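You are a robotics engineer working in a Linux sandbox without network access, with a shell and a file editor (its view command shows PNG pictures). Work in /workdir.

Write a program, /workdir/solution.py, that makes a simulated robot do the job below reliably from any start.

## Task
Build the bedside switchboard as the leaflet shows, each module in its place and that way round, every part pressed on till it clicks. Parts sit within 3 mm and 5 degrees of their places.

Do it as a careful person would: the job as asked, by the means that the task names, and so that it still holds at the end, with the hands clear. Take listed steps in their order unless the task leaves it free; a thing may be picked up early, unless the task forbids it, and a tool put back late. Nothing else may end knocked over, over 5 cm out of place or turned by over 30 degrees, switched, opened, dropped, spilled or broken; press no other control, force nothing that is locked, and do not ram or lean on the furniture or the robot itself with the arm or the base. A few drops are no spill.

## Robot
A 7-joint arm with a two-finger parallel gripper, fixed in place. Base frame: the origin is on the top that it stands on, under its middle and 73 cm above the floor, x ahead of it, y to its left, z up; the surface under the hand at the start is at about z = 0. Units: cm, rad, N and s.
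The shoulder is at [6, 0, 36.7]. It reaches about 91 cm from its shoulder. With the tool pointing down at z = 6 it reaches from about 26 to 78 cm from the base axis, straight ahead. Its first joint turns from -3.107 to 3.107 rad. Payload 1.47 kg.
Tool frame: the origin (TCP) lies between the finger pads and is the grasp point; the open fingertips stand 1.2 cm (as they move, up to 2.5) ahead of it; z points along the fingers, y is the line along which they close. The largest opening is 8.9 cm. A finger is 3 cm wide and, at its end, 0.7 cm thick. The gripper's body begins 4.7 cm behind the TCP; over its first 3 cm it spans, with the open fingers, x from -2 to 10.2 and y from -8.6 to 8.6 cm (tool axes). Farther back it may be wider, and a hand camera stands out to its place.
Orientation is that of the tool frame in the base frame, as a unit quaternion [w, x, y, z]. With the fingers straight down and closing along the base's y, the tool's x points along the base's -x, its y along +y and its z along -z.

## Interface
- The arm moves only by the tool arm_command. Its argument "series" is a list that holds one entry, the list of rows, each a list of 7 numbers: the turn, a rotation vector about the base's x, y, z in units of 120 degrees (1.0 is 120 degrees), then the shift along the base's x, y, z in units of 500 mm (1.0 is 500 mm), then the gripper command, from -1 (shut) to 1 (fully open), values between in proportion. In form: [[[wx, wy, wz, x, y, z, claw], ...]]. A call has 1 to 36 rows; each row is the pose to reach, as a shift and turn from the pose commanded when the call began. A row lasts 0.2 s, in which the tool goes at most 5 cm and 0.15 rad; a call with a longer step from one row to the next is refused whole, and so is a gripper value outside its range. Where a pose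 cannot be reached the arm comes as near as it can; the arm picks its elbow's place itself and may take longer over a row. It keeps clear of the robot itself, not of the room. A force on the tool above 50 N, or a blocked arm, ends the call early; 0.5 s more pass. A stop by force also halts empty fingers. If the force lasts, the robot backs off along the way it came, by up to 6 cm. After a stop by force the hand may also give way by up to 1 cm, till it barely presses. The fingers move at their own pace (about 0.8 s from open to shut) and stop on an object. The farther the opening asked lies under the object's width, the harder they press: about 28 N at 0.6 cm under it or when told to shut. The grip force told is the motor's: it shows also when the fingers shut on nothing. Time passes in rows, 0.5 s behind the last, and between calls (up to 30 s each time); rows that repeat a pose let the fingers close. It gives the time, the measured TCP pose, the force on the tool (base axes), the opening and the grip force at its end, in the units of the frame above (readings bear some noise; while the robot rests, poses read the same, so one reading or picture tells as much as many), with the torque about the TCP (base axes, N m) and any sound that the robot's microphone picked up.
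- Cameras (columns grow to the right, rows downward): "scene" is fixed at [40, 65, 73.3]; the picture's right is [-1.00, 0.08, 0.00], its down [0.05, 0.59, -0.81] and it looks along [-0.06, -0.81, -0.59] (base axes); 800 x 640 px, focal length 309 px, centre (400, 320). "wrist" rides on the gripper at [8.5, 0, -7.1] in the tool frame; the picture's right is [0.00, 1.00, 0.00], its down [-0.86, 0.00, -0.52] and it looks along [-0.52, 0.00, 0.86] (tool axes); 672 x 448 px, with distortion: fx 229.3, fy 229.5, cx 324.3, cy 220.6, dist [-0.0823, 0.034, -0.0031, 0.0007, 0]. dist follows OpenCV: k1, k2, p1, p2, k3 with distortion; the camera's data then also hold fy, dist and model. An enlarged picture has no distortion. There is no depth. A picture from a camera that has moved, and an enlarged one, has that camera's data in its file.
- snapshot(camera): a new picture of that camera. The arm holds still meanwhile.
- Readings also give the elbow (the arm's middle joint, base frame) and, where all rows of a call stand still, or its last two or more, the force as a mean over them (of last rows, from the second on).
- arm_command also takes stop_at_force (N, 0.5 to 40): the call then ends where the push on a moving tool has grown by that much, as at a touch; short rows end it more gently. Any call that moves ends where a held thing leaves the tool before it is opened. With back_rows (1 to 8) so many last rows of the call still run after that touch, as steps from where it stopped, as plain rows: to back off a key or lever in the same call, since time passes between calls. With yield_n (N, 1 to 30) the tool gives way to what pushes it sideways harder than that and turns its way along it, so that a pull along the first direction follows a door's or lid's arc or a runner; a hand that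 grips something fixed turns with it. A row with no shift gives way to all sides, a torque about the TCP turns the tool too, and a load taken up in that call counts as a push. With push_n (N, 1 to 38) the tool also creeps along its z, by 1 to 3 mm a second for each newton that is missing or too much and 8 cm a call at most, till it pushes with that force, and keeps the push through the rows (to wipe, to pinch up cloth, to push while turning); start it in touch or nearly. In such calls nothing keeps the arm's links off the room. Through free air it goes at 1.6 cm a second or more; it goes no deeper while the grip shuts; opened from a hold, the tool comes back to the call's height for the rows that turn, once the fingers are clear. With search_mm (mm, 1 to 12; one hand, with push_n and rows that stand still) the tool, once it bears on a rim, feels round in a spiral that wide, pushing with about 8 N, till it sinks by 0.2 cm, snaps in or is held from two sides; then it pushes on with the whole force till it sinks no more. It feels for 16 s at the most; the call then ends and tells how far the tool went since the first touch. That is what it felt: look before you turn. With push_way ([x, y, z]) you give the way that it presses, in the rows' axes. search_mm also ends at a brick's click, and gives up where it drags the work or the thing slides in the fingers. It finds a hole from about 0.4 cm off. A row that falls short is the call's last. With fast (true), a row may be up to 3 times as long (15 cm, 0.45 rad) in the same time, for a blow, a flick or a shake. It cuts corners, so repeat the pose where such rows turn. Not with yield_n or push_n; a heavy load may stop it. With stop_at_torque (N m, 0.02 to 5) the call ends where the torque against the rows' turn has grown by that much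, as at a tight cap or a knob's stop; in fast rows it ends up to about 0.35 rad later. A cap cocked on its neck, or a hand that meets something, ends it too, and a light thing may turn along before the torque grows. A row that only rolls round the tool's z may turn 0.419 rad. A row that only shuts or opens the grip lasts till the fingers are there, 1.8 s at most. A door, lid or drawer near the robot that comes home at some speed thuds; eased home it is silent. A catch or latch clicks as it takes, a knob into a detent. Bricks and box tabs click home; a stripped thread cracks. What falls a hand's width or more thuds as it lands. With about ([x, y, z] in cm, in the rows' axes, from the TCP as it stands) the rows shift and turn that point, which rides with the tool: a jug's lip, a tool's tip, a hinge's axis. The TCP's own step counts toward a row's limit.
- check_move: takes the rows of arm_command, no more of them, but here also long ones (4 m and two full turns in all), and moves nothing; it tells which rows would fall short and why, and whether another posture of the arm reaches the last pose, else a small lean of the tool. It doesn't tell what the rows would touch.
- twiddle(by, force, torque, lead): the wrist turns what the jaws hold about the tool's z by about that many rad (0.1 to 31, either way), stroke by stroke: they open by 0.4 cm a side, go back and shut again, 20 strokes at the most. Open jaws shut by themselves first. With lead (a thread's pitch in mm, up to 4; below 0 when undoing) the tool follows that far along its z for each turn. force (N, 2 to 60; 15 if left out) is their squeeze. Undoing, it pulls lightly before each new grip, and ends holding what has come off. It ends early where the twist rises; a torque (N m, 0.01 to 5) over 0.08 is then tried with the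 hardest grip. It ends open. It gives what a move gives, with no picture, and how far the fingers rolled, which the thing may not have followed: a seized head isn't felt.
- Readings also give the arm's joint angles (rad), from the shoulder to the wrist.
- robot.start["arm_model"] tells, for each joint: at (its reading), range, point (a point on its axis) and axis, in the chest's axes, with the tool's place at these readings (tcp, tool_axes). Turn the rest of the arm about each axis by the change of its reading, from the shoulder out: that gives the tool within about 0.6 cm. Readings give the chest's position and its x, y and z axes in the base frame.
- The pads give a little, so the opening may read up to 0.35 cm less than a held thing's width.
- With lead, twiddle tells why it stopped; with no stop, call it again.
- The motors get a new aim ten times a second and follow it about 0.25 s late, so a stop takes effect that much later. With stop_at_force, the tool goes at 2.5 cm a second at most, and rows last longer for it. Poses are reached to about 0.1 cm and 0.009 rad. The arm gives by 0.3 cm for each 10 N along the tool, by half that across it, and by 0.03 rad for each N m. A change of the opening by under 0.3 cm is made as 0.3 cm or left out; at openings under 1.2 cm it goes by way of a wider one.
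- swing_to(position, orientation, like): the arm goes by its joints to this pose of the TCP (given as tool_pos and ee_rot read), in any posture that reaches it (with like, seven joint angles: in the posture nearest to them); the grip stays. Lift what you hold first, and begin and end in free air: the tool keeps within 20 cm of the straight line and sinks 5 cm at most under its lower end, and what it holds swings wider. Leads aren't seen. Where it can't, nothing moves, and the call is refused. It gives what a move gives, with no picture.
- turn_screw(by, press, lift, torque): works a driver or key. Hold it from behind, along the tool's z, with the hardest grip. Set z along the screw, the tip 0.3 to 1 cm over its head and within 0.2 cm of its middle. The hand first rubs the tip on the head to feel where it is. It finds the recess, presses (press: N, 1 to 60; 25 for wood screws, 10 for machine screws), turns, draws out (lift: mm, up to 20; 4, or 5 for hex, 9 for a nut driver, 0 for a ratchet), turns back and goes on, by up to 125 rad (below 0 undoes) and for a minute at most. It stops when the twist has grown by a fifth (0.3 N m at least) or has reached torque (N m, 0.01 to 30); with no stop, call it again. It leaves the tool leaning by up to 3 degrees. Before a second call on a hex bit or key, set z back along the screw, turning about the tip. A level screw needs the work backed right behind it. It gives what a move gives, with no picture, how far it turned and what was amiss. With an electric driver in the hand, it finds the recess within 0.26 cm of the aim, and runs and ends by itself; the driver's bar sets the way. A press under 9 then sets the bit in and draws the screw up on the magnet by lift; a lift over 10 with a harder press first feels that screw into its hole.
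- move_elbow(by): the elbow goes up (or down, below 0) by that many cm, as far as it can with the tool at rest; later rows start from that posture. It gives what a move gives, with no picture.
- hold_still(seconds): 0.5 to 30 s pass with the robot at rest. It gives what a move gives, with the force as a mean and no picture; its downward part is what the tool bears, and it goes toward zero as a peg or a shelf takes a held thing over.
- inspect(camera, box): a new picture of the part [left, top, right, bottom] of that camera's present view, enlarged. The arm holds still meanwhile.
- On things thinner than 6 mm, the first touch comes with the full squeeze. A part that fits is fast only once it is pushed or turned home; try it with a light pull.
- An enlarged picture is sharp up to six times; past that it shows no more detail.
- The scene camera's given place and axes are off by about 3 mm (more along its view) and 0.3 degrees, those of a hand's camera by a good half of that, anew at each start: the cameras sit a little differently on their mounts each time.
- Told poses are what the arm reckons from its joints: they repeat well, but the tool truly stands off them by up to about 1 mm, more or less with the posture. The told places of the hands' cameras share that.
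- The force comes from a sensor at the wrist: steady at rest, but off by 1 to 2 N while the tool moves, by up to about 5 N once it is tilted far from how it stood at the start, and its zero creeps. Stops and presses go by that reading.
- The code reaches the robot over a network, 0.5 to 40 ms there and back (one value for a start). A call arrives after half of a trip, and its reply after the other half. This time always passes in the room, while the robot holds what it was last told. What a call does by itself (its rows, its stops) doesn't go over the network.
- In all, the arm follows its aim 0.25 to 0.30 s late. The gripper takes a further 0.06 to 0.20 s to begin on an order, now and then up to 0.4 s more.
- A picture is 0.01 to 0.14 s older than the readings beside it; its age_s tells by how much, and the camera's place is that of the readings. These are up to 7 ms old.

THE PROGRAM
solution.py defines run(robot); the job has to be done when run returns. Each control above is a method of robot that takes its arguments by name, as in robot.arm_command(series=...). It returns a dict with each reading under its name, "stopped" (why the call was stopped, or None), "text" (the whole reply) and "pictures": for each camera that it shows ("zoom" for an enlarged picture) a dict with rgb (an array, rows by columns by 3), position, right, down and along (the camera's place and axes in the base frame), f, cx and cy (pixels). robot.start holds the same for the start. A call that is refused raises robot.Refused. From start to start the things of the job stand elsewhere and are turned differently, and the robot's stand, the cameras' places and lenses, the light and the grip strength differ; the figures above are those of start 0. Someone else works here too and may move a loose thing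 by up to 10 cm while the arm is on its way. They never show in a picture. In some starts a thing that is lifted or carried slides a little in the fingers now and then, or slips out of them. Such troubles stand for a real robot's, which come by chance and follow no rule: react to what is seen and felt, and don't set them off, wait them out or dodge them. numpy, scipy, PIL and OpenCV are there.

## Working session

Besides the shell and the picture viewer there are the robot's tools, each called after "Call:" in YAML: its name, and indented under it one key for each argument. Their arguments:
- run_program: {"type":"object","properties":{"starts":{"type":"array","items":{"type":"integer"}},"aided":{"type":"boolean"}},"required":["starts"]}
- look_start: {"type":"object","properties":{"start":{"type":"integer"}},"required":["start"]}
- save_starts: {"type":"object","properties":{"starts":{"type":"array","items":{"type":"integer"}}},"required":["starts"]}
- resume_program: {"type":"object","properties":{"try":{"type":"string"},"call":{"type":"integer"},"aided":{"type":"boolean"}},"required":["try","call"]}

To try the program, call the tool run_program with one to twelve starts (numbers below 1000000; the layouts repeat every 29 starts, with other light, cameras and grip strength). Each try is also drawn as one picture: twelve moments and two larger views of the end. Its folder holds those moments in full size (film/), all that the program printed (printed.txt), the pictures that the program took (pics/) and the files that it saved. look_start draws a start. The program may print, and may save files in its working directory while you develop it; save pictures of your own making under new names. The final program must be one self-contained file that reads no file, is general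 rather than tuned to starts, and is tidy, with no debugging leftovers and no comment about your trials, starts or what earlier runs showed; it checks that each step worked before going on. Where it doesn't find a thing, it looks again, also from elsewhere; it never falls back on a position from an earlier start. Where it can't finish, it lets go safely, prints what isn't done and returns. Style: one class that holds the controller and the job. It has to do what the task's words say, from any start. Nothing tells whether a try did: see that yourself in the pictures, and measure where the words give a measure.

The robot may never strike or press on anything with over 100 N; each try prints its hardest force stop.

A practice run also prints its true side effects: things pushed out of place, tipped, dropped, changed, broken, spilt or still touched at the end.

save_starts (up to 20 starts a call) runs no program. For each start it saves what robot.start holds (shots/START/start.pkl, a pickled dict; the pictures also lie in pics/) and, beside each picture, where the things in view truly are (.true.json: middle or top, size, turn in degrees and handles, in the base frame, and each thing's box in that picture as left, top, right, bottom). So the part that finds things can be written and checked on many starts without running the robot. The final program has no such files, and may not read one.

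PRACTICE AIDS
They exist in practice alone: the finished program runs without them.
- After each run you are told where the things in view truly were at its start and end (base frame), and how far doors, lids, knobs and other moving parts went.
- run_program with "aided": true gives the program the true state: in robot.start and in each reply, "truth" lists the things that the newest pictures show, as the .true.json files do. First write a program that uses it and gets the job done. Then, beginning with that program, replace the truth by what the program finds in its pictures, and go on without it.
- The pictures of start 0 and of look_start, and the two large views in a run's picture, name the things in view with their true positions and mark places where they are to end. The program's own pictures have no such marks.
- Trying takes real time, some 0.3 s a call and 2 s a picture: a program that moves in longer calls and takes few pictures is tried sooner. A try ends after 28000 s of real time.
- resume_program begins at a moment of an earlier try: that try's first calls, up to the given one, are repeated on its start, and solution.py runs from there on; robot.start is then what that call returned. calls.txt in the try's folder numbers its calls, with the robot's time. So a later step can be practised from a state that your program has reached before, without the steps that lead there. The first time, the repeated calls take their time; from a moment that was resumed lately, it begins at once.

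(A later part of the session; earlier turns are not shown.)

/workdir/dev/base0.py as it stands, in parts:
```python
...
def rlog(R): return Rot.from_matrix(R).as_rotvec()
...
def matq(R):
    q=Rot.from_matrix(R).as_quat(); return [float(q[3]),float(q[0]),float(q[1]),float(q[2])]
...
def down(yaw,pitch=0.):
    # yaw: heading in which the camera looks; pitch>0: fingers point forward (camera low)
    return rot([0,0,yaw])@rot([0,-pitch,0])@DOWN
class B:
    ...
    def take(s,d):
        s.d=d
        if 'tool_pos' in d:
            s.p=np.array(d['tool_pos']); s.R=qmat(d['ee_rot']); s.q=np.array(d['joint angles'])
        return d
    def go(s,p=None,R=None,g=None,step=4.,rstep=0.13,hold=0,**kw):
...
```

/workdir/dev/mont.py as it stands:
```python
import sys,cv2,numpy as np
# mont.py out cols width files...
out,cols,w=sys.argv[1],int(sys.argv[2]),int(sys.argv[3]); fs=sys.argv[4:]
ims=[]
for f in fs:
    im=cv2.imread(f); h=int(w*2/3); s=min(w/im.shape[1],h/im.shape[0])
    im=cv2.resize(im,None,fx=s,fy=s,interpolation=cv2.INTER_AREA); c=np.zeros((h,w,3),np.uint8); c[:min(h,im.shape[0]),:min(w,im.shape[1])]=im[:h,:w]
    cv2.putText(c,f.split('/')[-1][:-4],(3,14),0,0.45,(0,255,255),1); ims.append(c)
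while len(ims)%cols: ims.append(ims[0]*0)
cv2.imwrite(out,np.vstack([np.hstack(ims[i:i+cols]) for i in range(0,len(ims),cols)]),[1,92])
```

```bash
cd /workdir
cat > dev/kin0.py <<'EOF'
LINKS=np.array([[6,0,36.7],[0,0,0],[0,0,29.3],[5.25,0,0],[-7.75,0,34.25],[0,0,0],[-7.6,0,9.7],[0,0,15.]])
QLO=np.array([-3.054,-2.024,-3.054,-0.052,-3.054,-1.658,-3.054]); QHI=np.array([3.054,2.059,3.054,3.159,3.054,3.106,3.054])
def fk(q):
    q=np.atleast_2d(q); n=len(q); R=np.tile(np.eye(3),(n,1,1)); p=np.zeros((n,3)); P=[];A=[]
    for i in range(7):
        p=p+R@LINKS[i]; c,s=np.cos(q[:,i])[:,None],np.sin(q[:,i])[:,None]
        x,y,z=R[:,:,0],R[:,:,1],R[:,:,2]
        P.append(p); A.append(y if i%2 else z)
        R=np.stack([c*x-s*z,y,s*x+c*z] if i%2 else [c*x+s*y,c*y-s*x,z],2)
    return p+R@LINKS[7],R*[-1,-1,1],np.stack(P,1),np.stack(A,1)
def ik(p,R,q,it=60):
    q=np.atleast_2d(np.array(q,float)).copy()
    for k in range(it):
        t,T,P,A=fk(q)
        e=np.concatenate([(p-t)/30,Rot.from_matrix(R@T.transpose(0,2,1)).as_rotvec()],1)
        J=np.concatenate([np.cross(A,t[:,None]-P)/30,A],2).transpose(0,2,1)
        J[:,:,2]=0
        dq=(J.transpose(0,2,1)@np.linalg.solve(J@J.transpose(0,2,1)+1e-3*np.eye(6),e[...,None]))[...,0]
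        q+=dq/np.maximum(1,np.abs(dq).max(1,keepdims=True)/0.4)
    q[:,6]=(q[:,6]+np.pi)%(2*np.pi)-np.pi
    return q,np.linalg.norm(e,axis=1)
def seed(p): return np.array([np.arctan2(p[1],p[0]-6),0.3,0,1.8,0,1.0,0])
def swing(b,p,R):
    q,e=ik(np.array(p),R,seed(p))
    d=b.take(b.r.swing_to(position=[float(x) for x in p],orientation=matq(R),like=[float(x) for x in q[0]]))
    print('swing want',np.round(q[0],2),'got',b.q,'err',np.round(b.p-p,2),'t',d['time'])
    return d
EOF
cat dev/base0.py dev/kin0.py > solution.py; cat >> solution.py <<'EOF'
def run(robot):
    np.set_printoptions(suppress=True,precision=3,linewidth=200)
    b=B(robot)
    print(fk(b.q)[0],b.p)
    print(swing(b,[42,5,30],down(np.pi))['text'])
    def t(p,R):
        d=b.go(p,R); q,e=ik(np.array(p),R,seed(p)); print('go',p,'want',np.round(q[0],2),'got',b.q,'err',b.p-p,rlog(b.R@R.T),'fk',fk(b.q)[0][0]-b.p,d['time'],d['stopped'],'reach' in d['text'])
    t([42,25,25],down(np.pi))
    t([42,25,12],down(np.pi))
    t([60,25,12],down(np.pi))
    t([60,25,12],down(np.pi/2))
    t([60,25,12],down(np.pi/2,-0.8))
    t([60,25,12],down(np.pi/2,0.4))
    t([40,25,12],down(np.pi))
    t([28,15,12],down(np.pi))
    t([28,15,12],down(np.pi,-0.8))
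    t([60,25,12],down(np.pi,-0.8))
    t([75,25,12],down(np.pi+0.3,-0.8))
    t([83,25,12],down(np.pi+0.3,-0.9))
    t([86,25,10],down(np.pi+0.3,-0.9))
    t([88,25,10],down(np.pi+0.3,-0.9))
    t([40,25,20],down(np.pi))
    # finger tip heights
    t([36,22,8],down(np.pi))
    for g in (1,0.5,0,-0.5,-0.8,-1):
        d=b.go([36,22,3.5],down(np.pi),g,hold=6)
        d=b.go([36,22,0.5],step=0.1,stop_at_force=3)
        print('g',g,'w',d['gripper_width'],'z',b.p[2],d['ft_force'],d['stopped'],d['time'])
        if g==1: print(d['text'])
    for a in (0.26,0.52,0.78,1.05):
        b.go([36,22,4.5])
        d=b.go([36,22,4.0],down(np.pi,-a),-1)
        d=b.go([36,22,1.0],step=0.1,stop_at_force=3)
        print('a',a,'w',d['gripper_width'],'z',b.p[2],d['ft_force'],d['stopped'],d['time'])
    b.go([36,22,12],down(np.pi))
EOF
```

```text
(no output)
```

Call:
run_program:
  starts: [1]

```text
start 1: the program ran to its end; ended at 96 s after 43 calls; force stops 0; side effects: none; picture: runs/005_start1/film.png
truly, at the start (base frame, cm): grid frame middle [59.2, 30.2, 2.4], turned -154.0 degrees; indicator module middle [79.5, 11.8, 2.8], turned -160.0 degrees; white switch module middle [79.7, 20.6, 2.8], turned -45.0 degrees; white switch module middle [49.9, -13.3, 2.8], turned 169.0 degrees; white switch module middle [36.3, -40.8, 1.8], turned -28.0 degrees; white switch module middle [63.8, -2.2, 2.8], turned -138.0 degrees; dimmer module middle [58.0, -7.8, 3.9], turned -135.0 degrees; fan regulator module middle [67.0, 7.0, 2.8], turned -112.0 degrees; three-pin module middle [40.2, -21.1, 3.4], turned 27.0 degrees; red switch module middle [24.9, -38.1, 1.1], turned -53.0 degrees; charger module middle [72.7, 10.7, 2.8], turned -1.0 degrees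; blank module middle [68.9, -0.3, 2.8], turned -135.0 degrees; cover plate middle [27.6, -15.6, 2.5], turned -135.0 degrees; small knob middle [44.7, 13.8, 2.5], turned 26.0 degrees; small knob middle [31.9, 2.8, 2.5], turned -153.0 degrees; surface case middle [48.4, 1.8, 4.5], turned -135.0 degrees
truly, at the end (base frame, cm): grid frame middle [59.2, 30.2, 2.4], turned -154.0 degrees; indicator module middle [79.5, 11.8, 2.8], turned -160.0 degrees; white switch module middle [79.7, 20.6, 2.8], turned -45.0 degrees; white switch module middle [63.8, -2.2, 2.8], turned -138.0 degrees; fan regulator module middle [67.0, 7.0, 2.8], turned -112.0 degrees; red switch module middle [24.9, -38.1, 1.1], turned -53.0 degrees; charger module middle [72.7, 10.7, 2.8], turned -1.0 degrees; blank module middle [68.9, -0.3, 2.8], turned -135.0 degrees; cover plate middle [27.6, -15.6, 2.5], turned -135.0 degrees; small knob middle [44.7, 13.8, 2.5], turned 26.0 degrees; small knob middle [31.9, 2.8, 2.5], turned -153.0 degrees; surface case middle [48.4, 1.8, 4.5], turned -135.0 degrees; electrics board middle [49.9, 0.3, 1.5], turned -135.0 degrees
e False
g 1 w 8.87 z 1.27 [0.4, 0.1, 0.1] stopped in row 25: the force on the tool changed by as much as was asked; the commanded pose now lies on the row's line, as far along as the tool got 46.3
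time: 46.3
tool_pos: [36.04, 22.06, 1.27]
ee_rot: [-0.002, 1.0, -0.003, -0.001]
ft_force: [0.4, 0.1, 0.1]
wrist_torque: [0.0, 0.03, 0.0]
gripper_width: 8.87
gripper_force: 0.0
joint angles: [-0.169, 0.686, 0.604, 2.419, -1.239, 0.384, 1.543]
elbow: [28.1, -0.8, 56.7]
joints allow a turn about the tool's z of: [3.316, -4.538]
chest position: [-0.02, -0.02, 36.69]
chest axes: [[1.0, 0.0, 0.0], [0.0, 1.0, 0.0], [0.0, 0.0, 1.0]]
stopped in row 25: the force on the tool changed by as much as was asked; the commanded pose now lies on the row's line, as far along as the tool got
g 0.5 w 6.68 z 1.99 [-0.2, -0.7, 0.8] stopped in row 18: the force on the tool changed by as much as was asked; the commanded pose now lies on the row's line, as far along as the tool got 52.3
g 0 w 4.39 z 2.39 [0.3, -0.5, 0.5] stopped in row 13: the force on the tool changed by as much as was asked; the commanded pose now lies on the row's line, as far along as the tool got 57.4
g -0.5 w 2.2 z 2.53 [0.4, -0.1, 0.2] stopped in row 12: the force on the tool changed by as much as was asked; the commanded pose now lies on the row's line, as far along as the tool got 62.2
g -0.8 w 0.79 z 2.53 [0.1, 0.2, 0.1] stopped in row 12: the force on the tool changed by as much as was asked; the commanded pose now lies on the row's line, as far along as the tool got 67.2
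g -1 w 0.0 z 2.44 [0.0, -0.1, 0.0] stopped in row 13: the force on the tool changed by as much as was asked; the commanded pose now lies on the row's line, as far along as the tool got 72.2
a 0.26 w 0.0 z 2.73 [0.1, 0.1, 0.8] stopped in row 14: the force on the tool changed by as much as was asked; the commanded pose now lies on the row's line, as far along as the tool got 77.6
a 0.52 w 0.0 z 2.87 [-0.1, -0.4, 0.4] stopped in row 14: the force on the tool changed by as much as was asked; the commanded pose now lies on the row's line, as far along as the tool got 82.6
a 0.78 w 0.0 z 2.81 [-0.1, 0.3, 0.6] stopped in row 15: the force on the tool changed by as much as was asked; the commanded pose now lies on the row's line, as far along as the tool got 87.8
a 1.05 w 0.0 z 2.52 [0.0, 0.3, 0.2] stopped in row 18: the force on the tool changed by as much as was asked; the commanded pose now lies on the row's line, as far along as the tool got 93.8
```

```bash
cd /workdir; head -32 runs/005_start1/printed.txt | cut -c1-260
```

```text
[[46.193  2.2   34.047]] [46.26  2.21 34.07]
swing want [ 0.14 -0.33  0.    2.45 -0.    1.02  0.14] got [ 0.138 -0.325  0.     2.449 -0.002  1.021  0.14 ] err [0.01 0.03 0.05] t 3.4
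time: 3.4
tool_pos: [42.01, 5.03, 30.05]
ee_rot: [0.001, 1.0, 0.0, -0.002]
ft_force: [0.6, 0.3, -0.1]
wrist_torque: [-0.05, 0.08, 0.0]
gripper_width: 8.87
gripper_force: 0.1
joint angles: [0.138, -0.325, 0.0, 2.449, -0.002, 1.021, 0.14]
elbow: [1.71, -0.6, 66.12]
chest position: [-0.02, -0.02, 36.69]
chest axes: [[1.0, 0.0, 0.0], [0.0, 1.0, 0.0], [0.0, 0.0, 1.0]]
go [42, 25, 25] want [ 0.61 -0.    0.    2.28  0.    0.86  0.61] got [ 0.323 -0.007  0.284  2.288  0.002  0.857  0.607] err [-0.05 -0.01 -0.02] [ 0.002 -0.004  0.   ] fk [-0.016 -0.03  -0.083] 5.3 None False
go [42, 25, 12] want [0.61 0.29 0.   2.37 0.   0.49 0.61] got [ 0.351  0.298  0.243  2.363 -0.15   0.492  0.716] err [ 0.07 -0.01 -0.03] [0. 0. 0.] fk [0.008 0.042 0.022] 6.7 None False
go [60, 25, 12] want [ 0.43  0.69  0.    1.69 -0.    0.76  0.43] got [ 0.281  0.693  0.176  1.693 -0.161  0.77   0.534] err [ 0.01 -0.11 -0.04] [ 0.     0.    -0.002] fk [-0.034 -0.008  0.007] 8.4 None False
go [60, 25, 12] want [ 0.43  0.69  0.    1.69 -0.    0.76  2.  ] got [ 0.56   0.691 -0.145  1.691  0.131  0.77   1.925] err [-0.09  0.13  0.02] [-0.003  0.     0.   ] fk [ 0.013 -0.045 -0.023] 11.6 None False
go [60, 25, 12] want [ 0.67  1.15  0.    0.95 -0.6   1.61  2.4 ] got [ 0.869  1.185 -0.407  0.967 -0.251  1.524  2.258] err [0.04 0.01 0.01] [0.002 0.002 0.001] fk [ 0.03  -0.066  0.005] 13.7 None False
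go [60, 25, 12] want [0.34 0.64 0.   1.82 0.65 0.65 1.39] got [0.19  0.649 0.173 1.831 0.501 0.595 1.484] err [0.   0.05 0.02] [-0.001 -0.003 -0.001] fk [ 0.02  -0.064 -0.04 ] 16.3 None False
go [40, 25, 12] want [0.63 0.25 0.   2.43 0.   0.47 0.63] got [ 0.368  0.255  0.25   2.429 -0.14   0.468  0.735] err [-0.04 -0.13  0.  ] [-0.    -0.002  0.   ] fk [ 0.026  0.036 -0.003] 19.5 None False
go [28, 15, 12] want [ 0.6  -0.16  0.    2.97  0.    0.34  0.6 ] got [ 0.36  -0.168  0.283  2.969  0.143  0.335  0.506] err [0.01 0.05 0.02] [ 0.002 -0.002 -0.004] fk [-0.046  0.003 -0.057] 20.8 None False
go [28, 15, 12] want [ 0.95 -0.13  0.    3.06 -2.    0.7   2.88] got [ 0.913 -0.122  0.03   3.058 -1.998  0.686  2.873] err [-0.02  0.02 -0.05] [-0.004  0.008 -0.002] fk [ 0.014 -0.01  -0.041] 23.8 None False
go [60, 25, 12] want [ 0.46  0.58  0.    2.01 -2.08  0.37  2.44] got [ 0.672  0.599 -0.232  1.981 -2.093  0.278  2.541] err [ 0.09 -0.01 -0.01] [-0.003 -0.001  0.001] fk [-0.009 -0.006 -0.026] 26.3 None False
go [75, 25, 12] want [ 0.39  0.94  0.    1.68  0.24 -0.28 -0.17] got [ 0.384  1.016 -0.187  1.213 -2.316 -0.166  2.431] err [-0.11  0.04  0.05] [ 0.003  0.001 -0.002] fk [ 0.025 -0.009 -0.012] 27.7 None False
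go [83, 25, 12] want [ 0.33  1.18  0.    1.27  0.13 -0.21 -0.1 ] got [-0.042  1.286  0.489  1.03  -1.787  0.15   1.304] err [ 0.1  -0.07  0.01] [-0.002 -0.002 -0.   ] fk [0.029 0.026 0.059] 30.0 None False
go [86, 25, 10] want [ 0.32  1.36  0.    0.98  0.16 -0.1  -0.15] got [-0.012  1.485  0.586  0.789 -1.538  0.178  0.927] err [-0.08  0.03 -0.07] [-0.001 -0.     0.003] fk [ 0.049 -0.047  0.031] 30.8 None False
go [88, 25, 10] want [ 0.3   1.49  0.    0.72  0.04  0.03 -0.04] got [ 0.052  1.642  0.747  0.538 -1.337  0.255  0.567] err [ 0.12 -0.05  0.09] [ 0.001  0.001 -0.003] fk [-0.001 -0.039 -0.031] 32.4 None False
go [40, 25, 20] want [0.63 0.04 0.   2.39 0.   0.71 0.63] got [-0.799  0.372  1.45   2.365 -0.527  0.805  1.03 ] err [0.02 0.01 0.06] [-0.004  0.    -0.004] fk [-0.025  0.02  -0.009] 36.4 None False
go [36, 22, 8] want [0.63 0.27 0.   2.6  0.   0.28 0.63] got [-0.407  0.492  0.902  2.525 -0.942  0.478  1.312] err [-0.16  0.05 -0.07] [-0.002  0.002  0.006] fk [0.106 0.001 0.016] 37.8 None False
g 1 w 8.87 z 1.27 [0.4, 0.1, 0.1] stopped in row 25: the force on the tool changed by as much as was asked; the commanded pose now lies on the row's line, as far along as the tool got 46.3
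time: 46.3
tool_pos: [36.04, 22.06, 1.27]
```

```bash
cd /workdir
cat > dev/look0.py <<'EOF'
CAM=np.array([8.5,0,-7.1]); AL=np.array([-0.5164,0,0.8564]); DN=np.array([-0.8564,0,-0.5164])
def view(b,P,dist,yaw,elev,half,off=0.2):
    P=np.array(P,float)
    R=down(yaw,np.pi/2-elev-0.5425+off)
    ray=R@(AL*np.cos(off)-DN*np.sin(off))
    p=P-ray*dist-R@CAM
    q,e=ik(p,R,seed(p))
    if e[0]>0.01 or (q[0]<QLO).any() or (q[0]>QHI).any(): print('skip',P,yaw); return
    try: b.take(b.r.swing_to(position=[float(x) for x in p],orientation=matq(R),like=[float(x) for x in q[0]]))
    except b.r.Refused as ex: print('refused',ex); return
    return zoomat(b,P,half)
def zoomat(b,P,half):
    v=b.R.T@(P-b.p)-CAM; z=v@AL; x,y=v[1]/z,v@DN/z
    c=b.r.start['pictures']['wrist']
    r2=x*x+y*y; k=1+c['dist'][0]*r2+c['dist'][1]*r2*r2; x*=k;y*=k
    u,w=c['f']*x+c['cx'],c['f']*y+c['cy']; h=c['f']*half/z; hw=h*1.5
    return b.r.inspect(camera='wrist',box=[int(t) for t in [max(0,u-hw),max(0,w-h),min(672,u+hw),min(448,w+h)]])['pictures']['zoom']
EOF
cat dev/base0.py dev/kin0.py dev/look0.py > solution.py; cat >> solution.py <<'EOF'
def run(robot):
    b=B(robot); out=[]
    T={}
    for t in robot.start['truth']: T.setdefault(t['name'],[]).append(t)
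    swing(b,[42,5,30],down(np.pi))
    for name,dist,half in (('surface case',32,12),('grid frame',30,11),('cover plate',30,11)):
        t=T[name][0]
        for yaw,el in ((0.5,1.0),(2.2,0.9),(3.7,0.9),(5.2,1.0),(np.pi,1.5)):
            out.append((name,t,view(b,t['centre'],dist,yaw,el,half)))
    for name,i in (('white switch module',1),('dimmer module',0),('three-pin module',0),('indicator module',0),('charger module',0),('fan regulator module',0),('small knob',0)):
        t=T[name][i]
        for yaw,el in ((0.3,1.0),(1.7,0.9),(-1.5,0.9),(0,1.5)):
            out.append((name,t,view(b,t['centre'],24,yaw,el,3.6 if 'mod' in name else 2)))
    pickle.dump(out,open('geo.pkl','wb'))
EOF
```

```text
(no output)
```

Call:
run_program:
  starts: [2]
  aided: true

```text
start 2: the program ran to its end; ended at 129 s after 77 calls; force stops 0; side effects: none; picture: runs/006_start2/film.png
truly, at the start (base frame, cm): grid frame middle [30.3, 51.6, 2.4], turned -8.0 degrees; indicator module middle [46.6, 59.5, 1.8], turned 120.0 degrees; white switch module middle [49.9, 45.1, 2.8], turned -84.0 degrees; white switch module middle [45.6, 8.6, 2.8], turned 6.0 degrees; white switch module middle [45.2, -12.0, 2.8], turned -156.0 degrees; white switch module middle [45.1, 24.0, 2.8], turned 86.0 degrees; dimmer module middle [33.2, 33.4, 2.8], turned -122.0 degrees; fan regulator module middle [47.7, 32.9, 2.8], turned 141.0 degrees; three-pin module middle [46.6, -3.8, 3.4], turned -76.0 degrees; red switch module middle [51.8, -23.3, 2.5], turned 4.0 degrees; charger module middle [46.5, 39.5, 3.4], turned -90.0 degrees; blank module middle [46.5, 27.5, 3.4], turned -90.0 degrees; cover plate middle [30.5, -11.5, 2.5], turned -90.0 degrees; small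 knob middle [22.3, 24.2, 2.5], turned -73.0 degrees; small knob middle [17.6, 5.1, 0.8], turned 72.0 degrees; surface case middle [33.0, 15.5, 4.5], turned -90.0 degrees
truly, at the end (base frame, cm): grid frame middle [30.3, 51.6, 2.4], turned -8.0 degrees; indicator module middle [46.6, 59.5, 1.8], turned 120.0 degrees; white switch module middle [49.9, 45.1, 2.8], turned -84.0 degrees; white switch module middle [45.6, 8.6, 2.8], turned 6.0 degrees; white switch module middle [45.2, -12.0, 2.8], turned -156.0 degrees; white switch module middle [45.1, 24.0, 2.8], turned 86.0 degrees; dimmer module middle [33.2, 33.4, 2.8], turned -122.0 degrees; fan regulator module middle [47.7, 32.9, 2.8], turned 141.0 degrees; three-pin module middle [46.6, -3.8, 3.4], turned -76.0 degrees; red switch module middle [51.8, -23.3, 2.5], turned 4.0 degrees; charger module middle [46.5, 39.5, 3.4], turned -90.0 degrees; blank module middle [46.5, 27.5, 3.4], turned -90.0 degrees; cover plate middle [30.5, -11.5, 2.5], turned -90.0 degrees; small knob middle [22.3, 24.2, 2.5], turned -73.0 degrees; small knob middle [17.6, 5.1, 0.8], turned 72.0 degrees; surface case middle [33.0, 15.5, 4.5], turned -90.0 degrees
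swing want [ 0.14 -0.33  0.    2.45 -0.    1.02  0.14] got [ 0.145 -0.326 -0.01   2.452  0.     1.016  0.134] err [ 0.   -0.04 -0.02] t 3.2
skip [33.  15.5  4.5] 0.5
refused it found no way there; nothing moved
refused it found no way there; nothing moved
skip [46.6 -3.8  3.4] 0
skip [46.6 59.5  1.8] -1.5
skip [46.6 59.5  1.8] 0
```

```bash
cd /workdir; ls runs/006_start2; Z=($(ls runs/006_start2/pics/*zoom.png)); echo ${#Z[@]}; python3 dev/mont.py /tmp/a.jpg 3 520 ${Z[@]:0:12}; python3 dev/mont.py /tmp/b.jpg 5 320 ${Z[@]:12}
```

```text
calls.txt
film
film.png
geo.pkl
pics
printed.txt
solution.py
37
```

View /tmp/a.jpg

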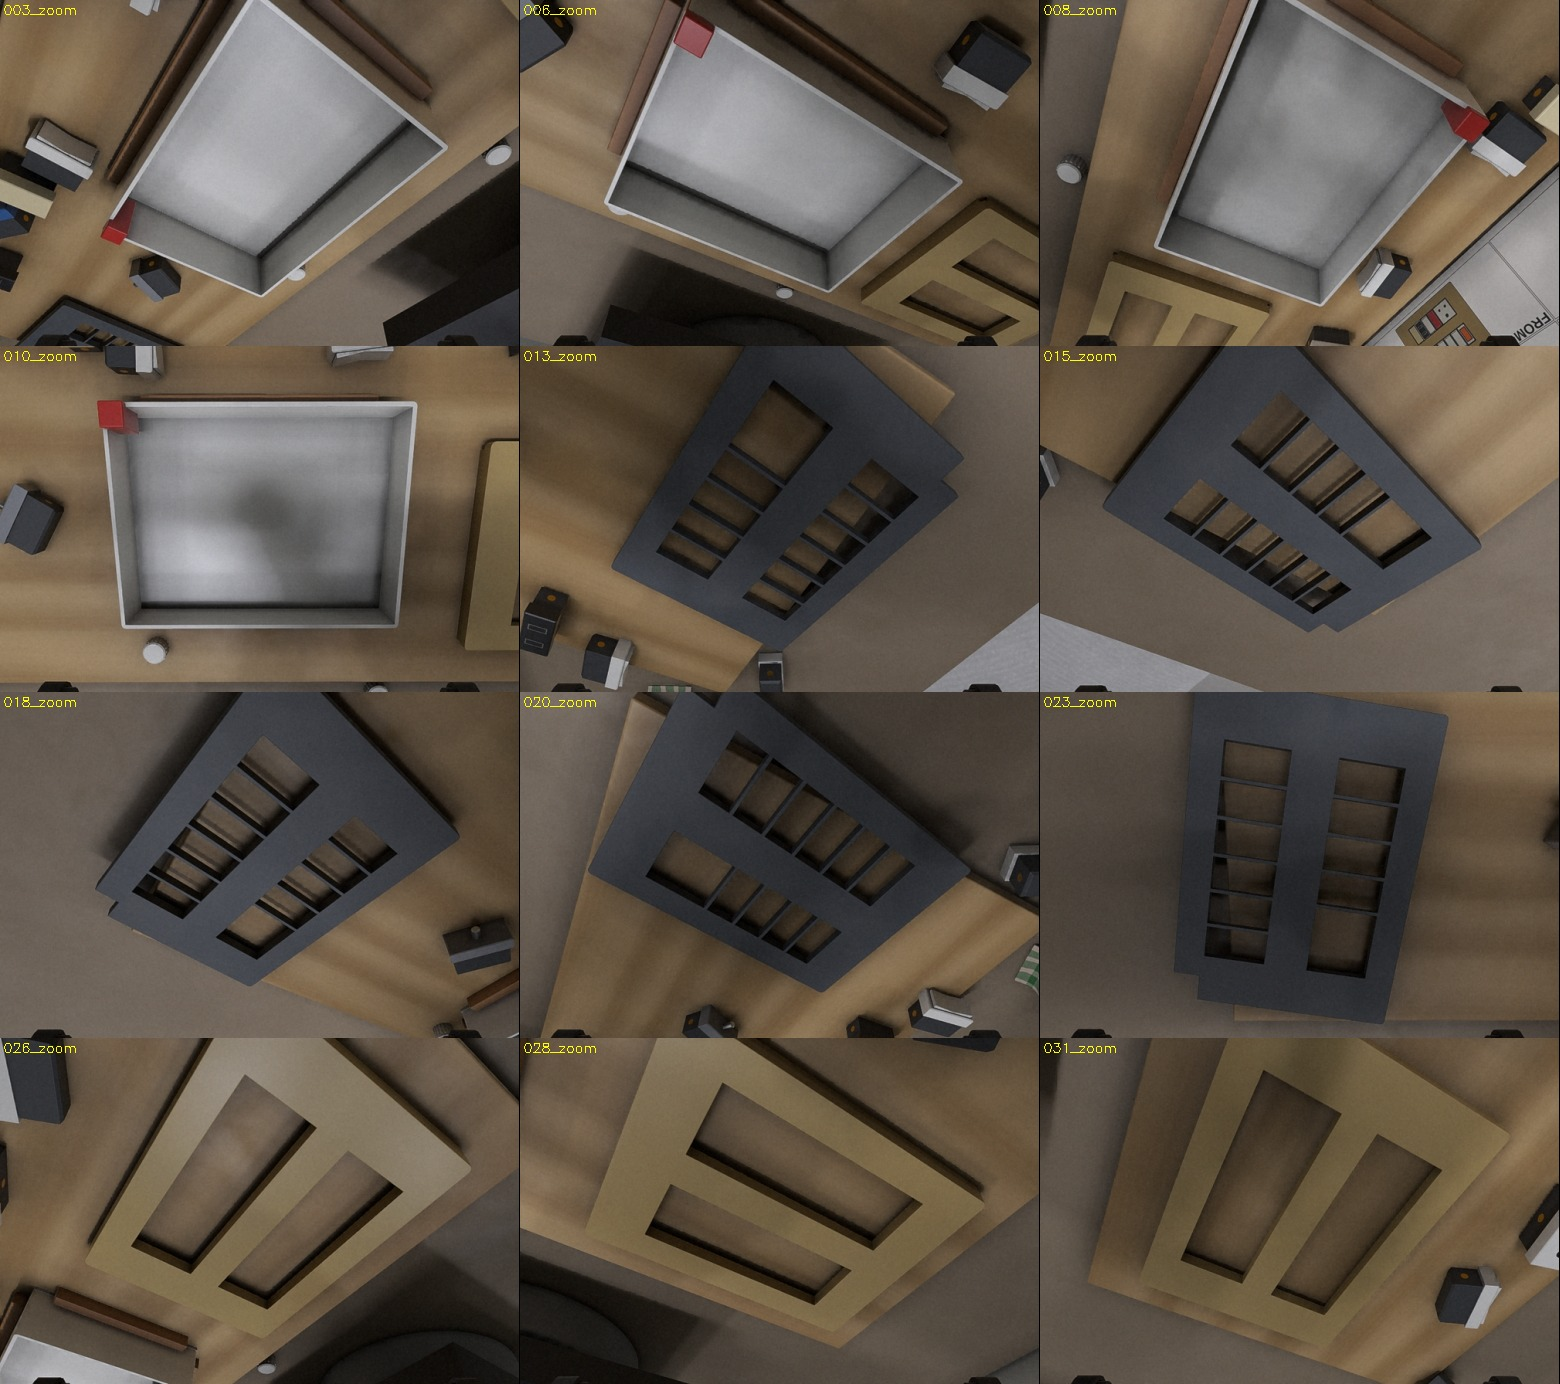

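View /tmp/b.jpg

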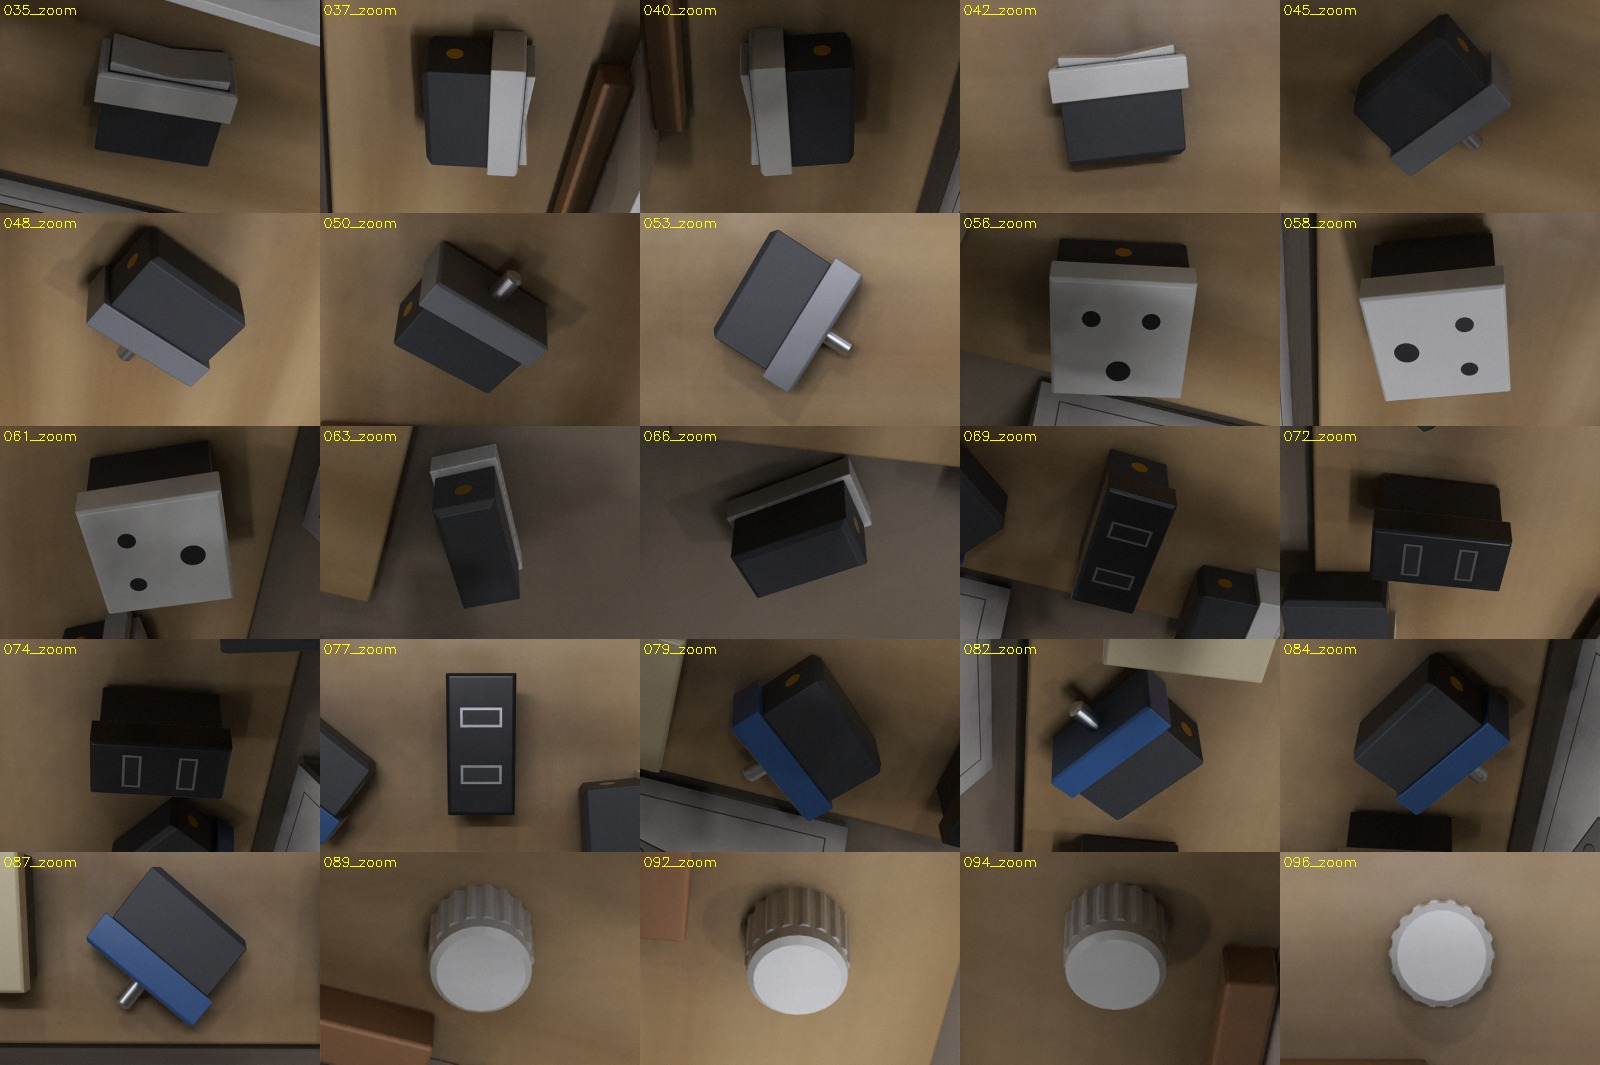

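```bash
cd /workdir
cat > dev/meas.py <<'EOF'
import numpy as np,cv2,pickle
from scipy.spatial.transform import Rotation as Rot
from scipy.optimize import least_squares
np.set_printoptions(suppress=True,precision=3,linewidth=200)
def rot(v): return Rot.from_rotvec(v).as_matrix()
def proj(c,P,cal=np.zeros(6)):
    M=np.array([c['right'],c['down'],c['along']]); v=((P-c['position'])@M.T-cal[:3])@rot(cal[3:]*0.01)
    return v[...,:2]/v[...,2:]*c['f']+[c['cx'],c['cy']]
def loop(pts,z): 
    p=[(*a,z) for a in pts]; return [(p[i],p[(i+1)%len(p)]) for i in range(len(p))]
def rect(x0,x1,y0,y1,z): return loop([(x0,y0),(x1,y0),(x1,y1),(x0,y1)],z)
def posts(x0,x1,y0,y1,z0,z1): return [((x,y,z0),(x,y,z1)) for x in(x0,x1) for y in(y0,y1)]
def box(x0,x1,y0,y1,z0,z1): return rect(x0,x1,y0,y1,z0)+rect(x0,x1,y0,y1,z1)+posts(x0,x1,y0,y1,z0,z1)
def hidden(P,o,B):
    B=np.array(B).reshape(-1,3,2); d=(o-P)[:,None]; d=np.where(abs(d)<1e-9,1e-9,d)
    a=(B[:,:,0]+.01-P[:,None])/d; b=(B[:,:,1]-.01-P[:,None])/d
    t0=np.minimum(a,b).max(2); t1=np.maximum(a,b).min(2)
    return ((t1>np.maximum(t0,0))).any(1)
def fit(objs,x0,ranges,tag,calfree=True):
    # objs: list of (pics, fn(x)->(edges,boxes,R,t)); x[:6] = camera calibration
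    x=np.array(x0,float)
    def pts(fn,x,idx,fr):
        E,B,R,t=fn(x); E=np.array(E,float); return E[idx,0]+(E[idx,1]-E[idx,0])*fr[:,None],E[idx,1]-E[idx,0],B,R,t
    for rg in ranges:
        M=[]
        for pics,fn in objs:
            E=np.array(fn(x)[0],float); L=np.linalg.norm(E[:,1]-E[:,0],axis=1); n=np.clip((L/0.25).astype(int),2,20)
            idx=np.repeat(np.arange(len(E)),n); fr=np.concatenate([(np.arange(k)+1)/(k+1) for k in n])
            P,D,B,R,t=pts(fn,x,idx,fr)
            for c in pics:
                vis=~hidden(P,R.T@(c['position']-t),B)
                u=proj(c,P@R.T+t,x[:6]); T=proj(c,(P+D*1e-3)@R.T+t,x[:6])-u; T/=np.linalg.norm(T,axis=1,keepdims=True); N=T[:,::-1]*[1,-1]
                vis&=(u>8).all(1)&(u<[664,440]).all(1)
                k=max(2,int(rg*c['f']/np.linalg.norm(c['position']-t))); s=np.arange(-k-1,k+2)
                I=cv2.GaussianBlur(np.log(c['rgb'].astype(np.float32)+12),(0,0),0.9)
                pr=sum(cv2.remap(I,(u[:,None]+N[:,None]*s[:,None]+T[:,None]*j-0.5).astype(np.float32),None,cv2.INTER_LINEAR) for j in(-3,-1.5,0,1.5,3))/5
                g=np.linalg.norm(pr[:,2:]-pr[:,:-2],axis=2); j=(g[:,1:-1]*np.exp(-(s[2:-2]/k)**2)).argmax(1)+1; r=np.arange(len(g))
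                a,b,cc=g[r,j-1],g[r,j],g[r,j+1]; vis&=(b>0.06)&(b>=a)&(b>=cc)
                off=s[1:-1][j]+0.5*(a-cc)/np.minimum(a-2*b+cc,-1e-6)
                M.append((c,fn,idx[vis],fr[vis],(u+N*off[:,None])[vis],N[vis]))
        def res(y):
            o=[]
            for c,fn,i,f,U,N in M:
                P,D,B,R,t=pts(fn,y,i,f); o.append(((proj(c,P@R.T+t,y[:6])-U)*N).sum(1))
            return np.concatenate(o+[(y-x0)*1.0,y[:6]*(5 if calfree else 1e3)])
        x=least_squares(res,x,loss='cauchy',f_scale=max(0.7,rg*8),max_nfev=8).x
    print(tag,'median px',np.median(abs(res(x))))
    k=0
    for c,fn,i,f,U,N in M:
        im=c['rgb'][:,:,::-1].copy(); im=(255*(im/255)**0.7).astype(np.uint8)
        E=np.array(fn(x)[0],float); idx=np.repeat(np.arange(len(E)),20); fr=np.tile(np.linspace(0,1,20),len(E)); P,D,B,R,t=pts(fn,x,idx,fr)
        for u in proj(c,(P@R.T+t)[~hidden(P,R.T@(c['position']-t),B)],x[:6]): cv2.circle(im,(int(u[0]*8-4),int(u[1]*8-4)),8,(0,255,0),-1,16,3)
        cv2.imwrite(f'/tmp/{tag}{k:02d}.png',im); k+=1
    return x
EOF
cat > dev/m1.py <<'EOF'
from meas import *
G=pickle.load(open('../runs/006_start2/geo.pkl','rb'))
def pics(n): return [p for m,t,p in G if m==n and p is not None]
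def tr(n): return [t for m,t,p in G if m==n][0]
def pose(n,a,z): t=tr(n); return rot([0,0,np.radians(t['yaw'])+a[2]*.01]),np.array([t['centre'][0]+a[0],t['centre'][1]+a[1],z])
def case(x):
    R,t=pose('surface case',x[6:9],1.7); h,w,px,pt,X,Y=x[9:15]
    E=rect(-X,X,-Y,Y,h)+rect(-X+w,X-w,-Y+w,Y-w,h)+rect(-10,-10+px,7.5-px,7.5,pt)
    return E,[(-10,-10+px,7.5-px,7.5,0,pt)],R,t
def grid(x):
    R,t=pose('grid frame',x[15:18],1.7); top,pitch,w,l,ry,no,X,Y,th=x[18:27]
    E=loop([(-X,-Y),(X,-Y),(X,Y),(-X+no,Y),(-X+no,Y-no),(-X,Y-no)],top)
    for i in range(6): c=(i-2.5)*pitch; E+=rect(c-w/2,c+w/2,ry-l/2,ry+l/2,top)
    for i in range(2,6): c=(i-2.5)*pitch; E+=rect(c-w/2,c+w/2,-ry-l/2,-ry+l/2,top)
    E+=rect(-2.5*pitch-w/2,-1.5*pitch+w/2,-ry-l/2,-ry+l/2,top)
    return E,[(0,.1,0,.1,-1,0)],R,t
def cover(x):
    R,t=pose('cover plate',x[27:30],1.7); top,X,Y,wx,y0,y1,y2,y3,th=x[30:39]
    E=rect(-X,X,-Y,Y,top)+rect(-wx,wx,y0,y1,top)+rect(-wx,wx,y2,y3,top)+rect(-wx,wx,y0,y1,top-th)+rect(-wx,wx,y2,y3,top-th)
    B=[(-X,X,a,b,top-th,top) for a,b in((-Y,y0),(y1,y2),(y3,Y))]+[(a,b,-Y,Y,top-th,top) for a,b in((-X,-wx),(wx,X))]
    return E,B,R,t
import sys
x0=[0]*6+[0,0,0,4.5,.3,1.4,5.6,10,7.5]+[0,0,0,1.4,2.27,2.0,4.2,3.4,1.6,10,7.5,.6]+[0,0,0,1.6,10.45,7.95,6.9,-5.7,-1.1,1.1,5.7,.9]
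x=fit([(pics('surface case'),case),(pics('grid frame'),grid),(pics('cover plate'),cover)],x0,[.4,.3,.2,.15,.1,.1],'big')
print(x[:6],x[6:15],x[15:27],x[27:],sep='\n')
EOF
cd dev; python3 m1.py; python3 mont.py /tmp/a.jpg 2 672 /tmp/big0[02458].png /tmp/big10.png
```

```text
big median px 0.1430124977060034
[ 0.045  0.129 -0.074 -0.153  0.12  -0.335]
[-0.033  0.045  0.413  4.789  0.291  1.555  5.502 10.045  7.537]
[-0.064  0.038 -0.312  1.4    2.308  2.089  4.099  3.513  1.757 10.034  7.529  0.6  ]
[-0.     0.027  0.358  1.587 10.495  7.974  7.007 -5.86  -1.157  1.167  5.879  0.969]
```

View /tmp/a.jpg

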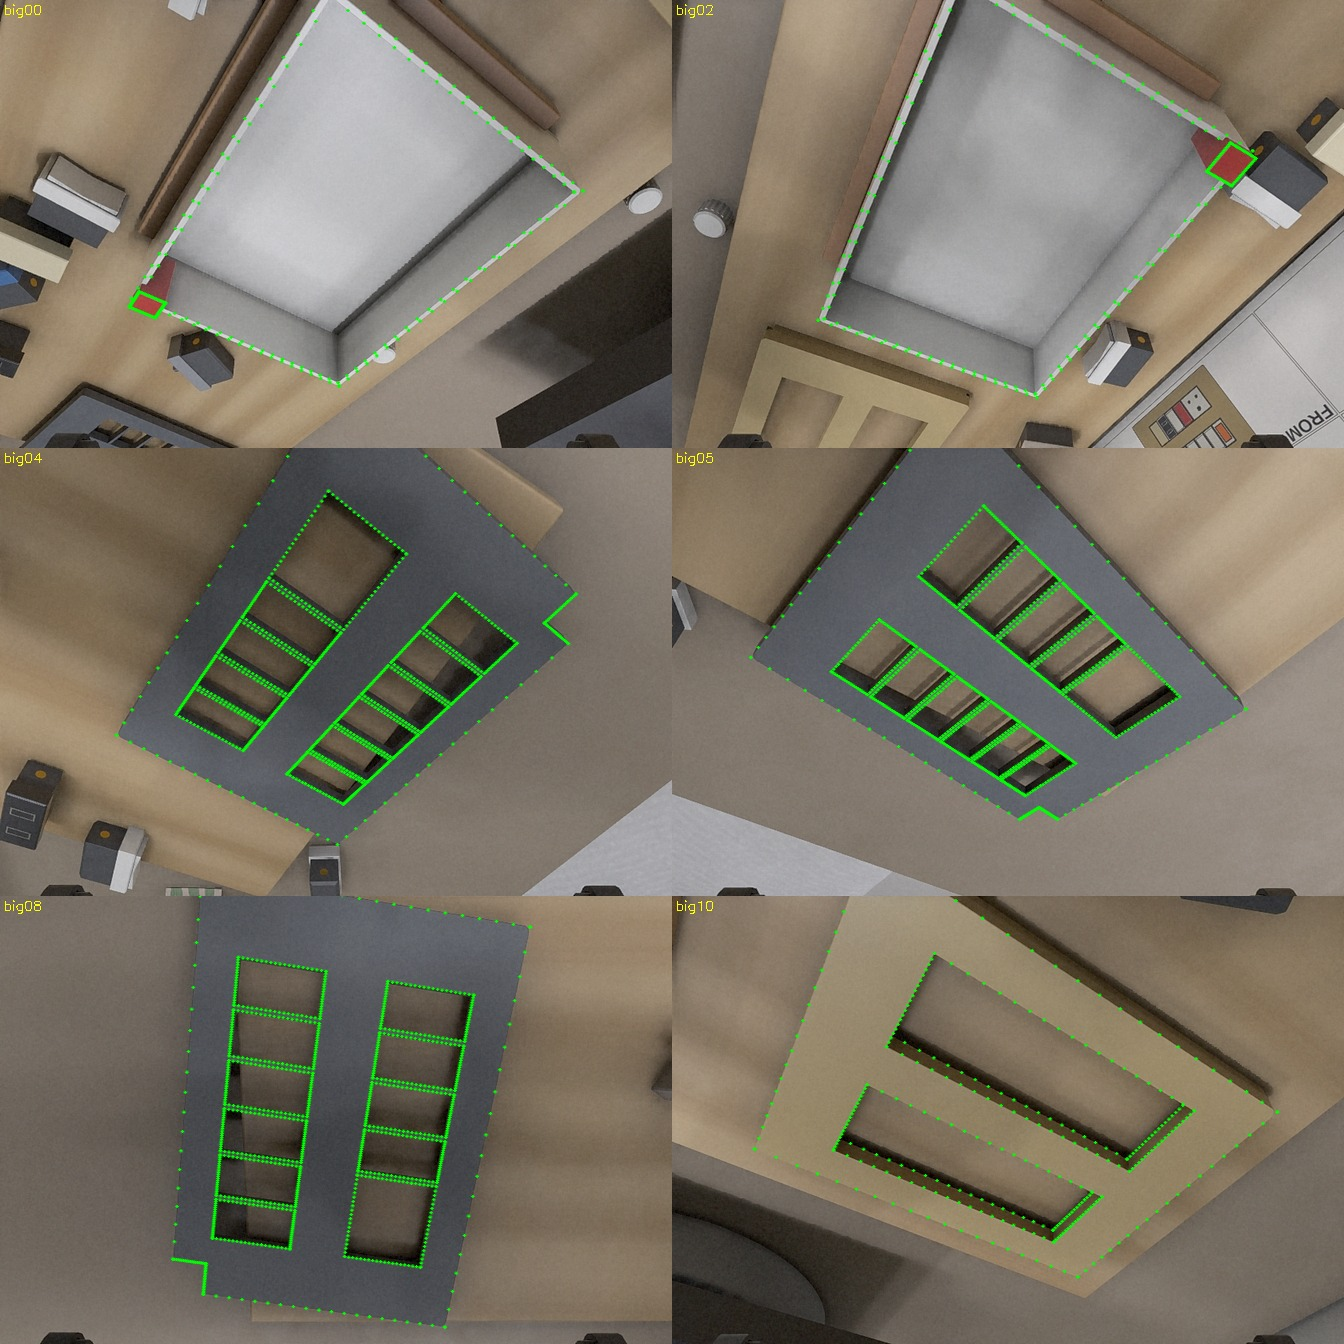

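```bash
cd /workdir
cat > dev/m2.py <<'EOF'
from meas import *
G=pickle.load(open('../runs/006_start2/geo.pkl','rb'))
def pics(n): return [p for m,t,p in G if m==n and p is not None]
def tr(n): return [t for m,t,p in G if m==n][0]
cal=[0.045,0.129,-0.074,-0.153,0.12,-0.335]
def mk(n,R0,k,wide=0):
    t=tr(n)
    def f(x):
        a=x[16+6*k:22+6*k]; R=rot(a[3:]*.05)@R0
        cw,cl,bw,bl,hb,H,ch=x[6:13]; cw=cw+wide; bw=bw+wide
        E=box(-cw,cw,-cl,cl,hb,H)+rect(-bw,bw,-bl,bl,hb)+posts(-bw,bw,-bl,bl,ch,hb)+rect(-bw+ch,bw-ch,-bl+ch,bl-ch,0)+rect(-bw,bw,-bl,bl,ch)
        return E,[(-cw,cw,-cl,cl,hb,H),(-bw,bw,-bl,bl,ch,hb),(-bw+ch,bw-ch,-bl+ch,bl-ch,0,hb)],R,np.array(t['centre'])+a[:3]-R@[0,0,t['size'][2]/2]
    return f
from scipy.optimize import minimize
objs=[]
for k,(n,w) in enumerate((('white switch module',0),('dimmer module',0),('fan regulator module',0),('charger module',0),('three-pin module',1.15))):
    t=tr(n); best=None
    for R0 in ([rot([0,0,np.radians(t['yaw']+f)])@rot([0,np.radians(t['tilt']),0]) for f in (0,180)] if t['tilt'] else [rot([0,0,np.radians(t['yaw'])])]):
        x0=np.array(cal+[1.1,2.25,1.0,2.0,2.3,3.3,.15,0,0,0]+[0]*30,float)
        f=mk(n,R0,k,w); E,B,R,tt=f(x0)
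        # cap must be brighter than body
        c=pics(n)[-1]; u=proj(c,np.array([[0,0,2.8],[0,0,1.]])@R.T+tt+[0,0,1],x0[:6]).astype(int); v=c['rgb'][u[:,1],u[:,0]].astype(float).sum(1)
        if best is None or v[0]-v[1]>best[0]: best=(v[0]-v[1],f,R0)
    print(n,t['yaw'],'z axis',best[2][:,2])
    objs.append((pics(n),best[1]))
x=fit(objs,x0,[.2,.12,.08,.05,.04],'mod')
print(x[:6],x[6:13],x[16:].reshape(-1,6),sep='\n')
# straightened views of the sides and faces
out=[]
for (ps,f),idx,face in ((objs[0],3,'side'),(objs[0],0,'top'),(objs[1],3,'side'),(objs[3],3,'top'),(objs[4],0,'top'),(objs[0],1,'end')):
    E,B,R,t=f(x); c=ps[idx]; g=(np.mgrid[:480,:480]-239.5)/80
    sx=np.sign(R[2,0])
    P=np.stack({'side':[g[0]*0+sx*(0.85 if f is objs[0][1] else 0),g[1],2.5-g[0]],'top':[g[1],-g[0],g[0]*0+3.3],'end':[g[1],g[0]*0+2*np.sign((c['position']-t)@R[:,1]),2.5-g[0]]}[face],-1)
    im=cv2.remap(c['rgb'][:,:,::-1],(proj(c,P@R.T+t,x[:6])-.5).astype(np.float32),None,1); im=(255*(im/255)**.7).astype(np.uint8)
    for i in range(0,480,40): im[i,::4]=(0,255,0); im[::4,i]=(0,255,0)
    out.append(im)
cv2.imwrite('/tmp/a.jpg',np.vstack([np.hstack(out[:3]),np.hstack(out[3:])]))
EOF
cd dev; python3 m2.py; python3 mont.py /tmp/b.jpg 3 500 /tmp/mod0[0347].png /tmp/mod1[26].png
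```

```text
white switch module 6.0 z axis [-0.993 -0.104  0.052]
dimmer module -122.0 z axis [0.529 0.847 0.052]
fan regulator module 141.0 z axis [ 0.776 -0.628  0.052]
charger module -90.0 z axis [ 0. -0.  1.]
three-pin module -76.0 z axis [ 0. -0.  1.]
mod median px 0.263931657022614
[-0.4    0.137 -0.002 -0.043  2.421 -2.346]
[1.098 2.251 0.99  1.998 2.199 3.281 0.188]
[[-0.017  0.064 -0.061  0.013 -0.088  0.851]
 [-0.054  0.007 -0.013 -0.068  0.039  0.592]
 [-0.009 -0.008 -0.012  0.013 -0.008  0.572]
 [-0.035  0.029 -0.082  0.064  0.062  0.693]
 [ 0.     0.05  -0.095  0.109  0.055  0.77 ]]
```

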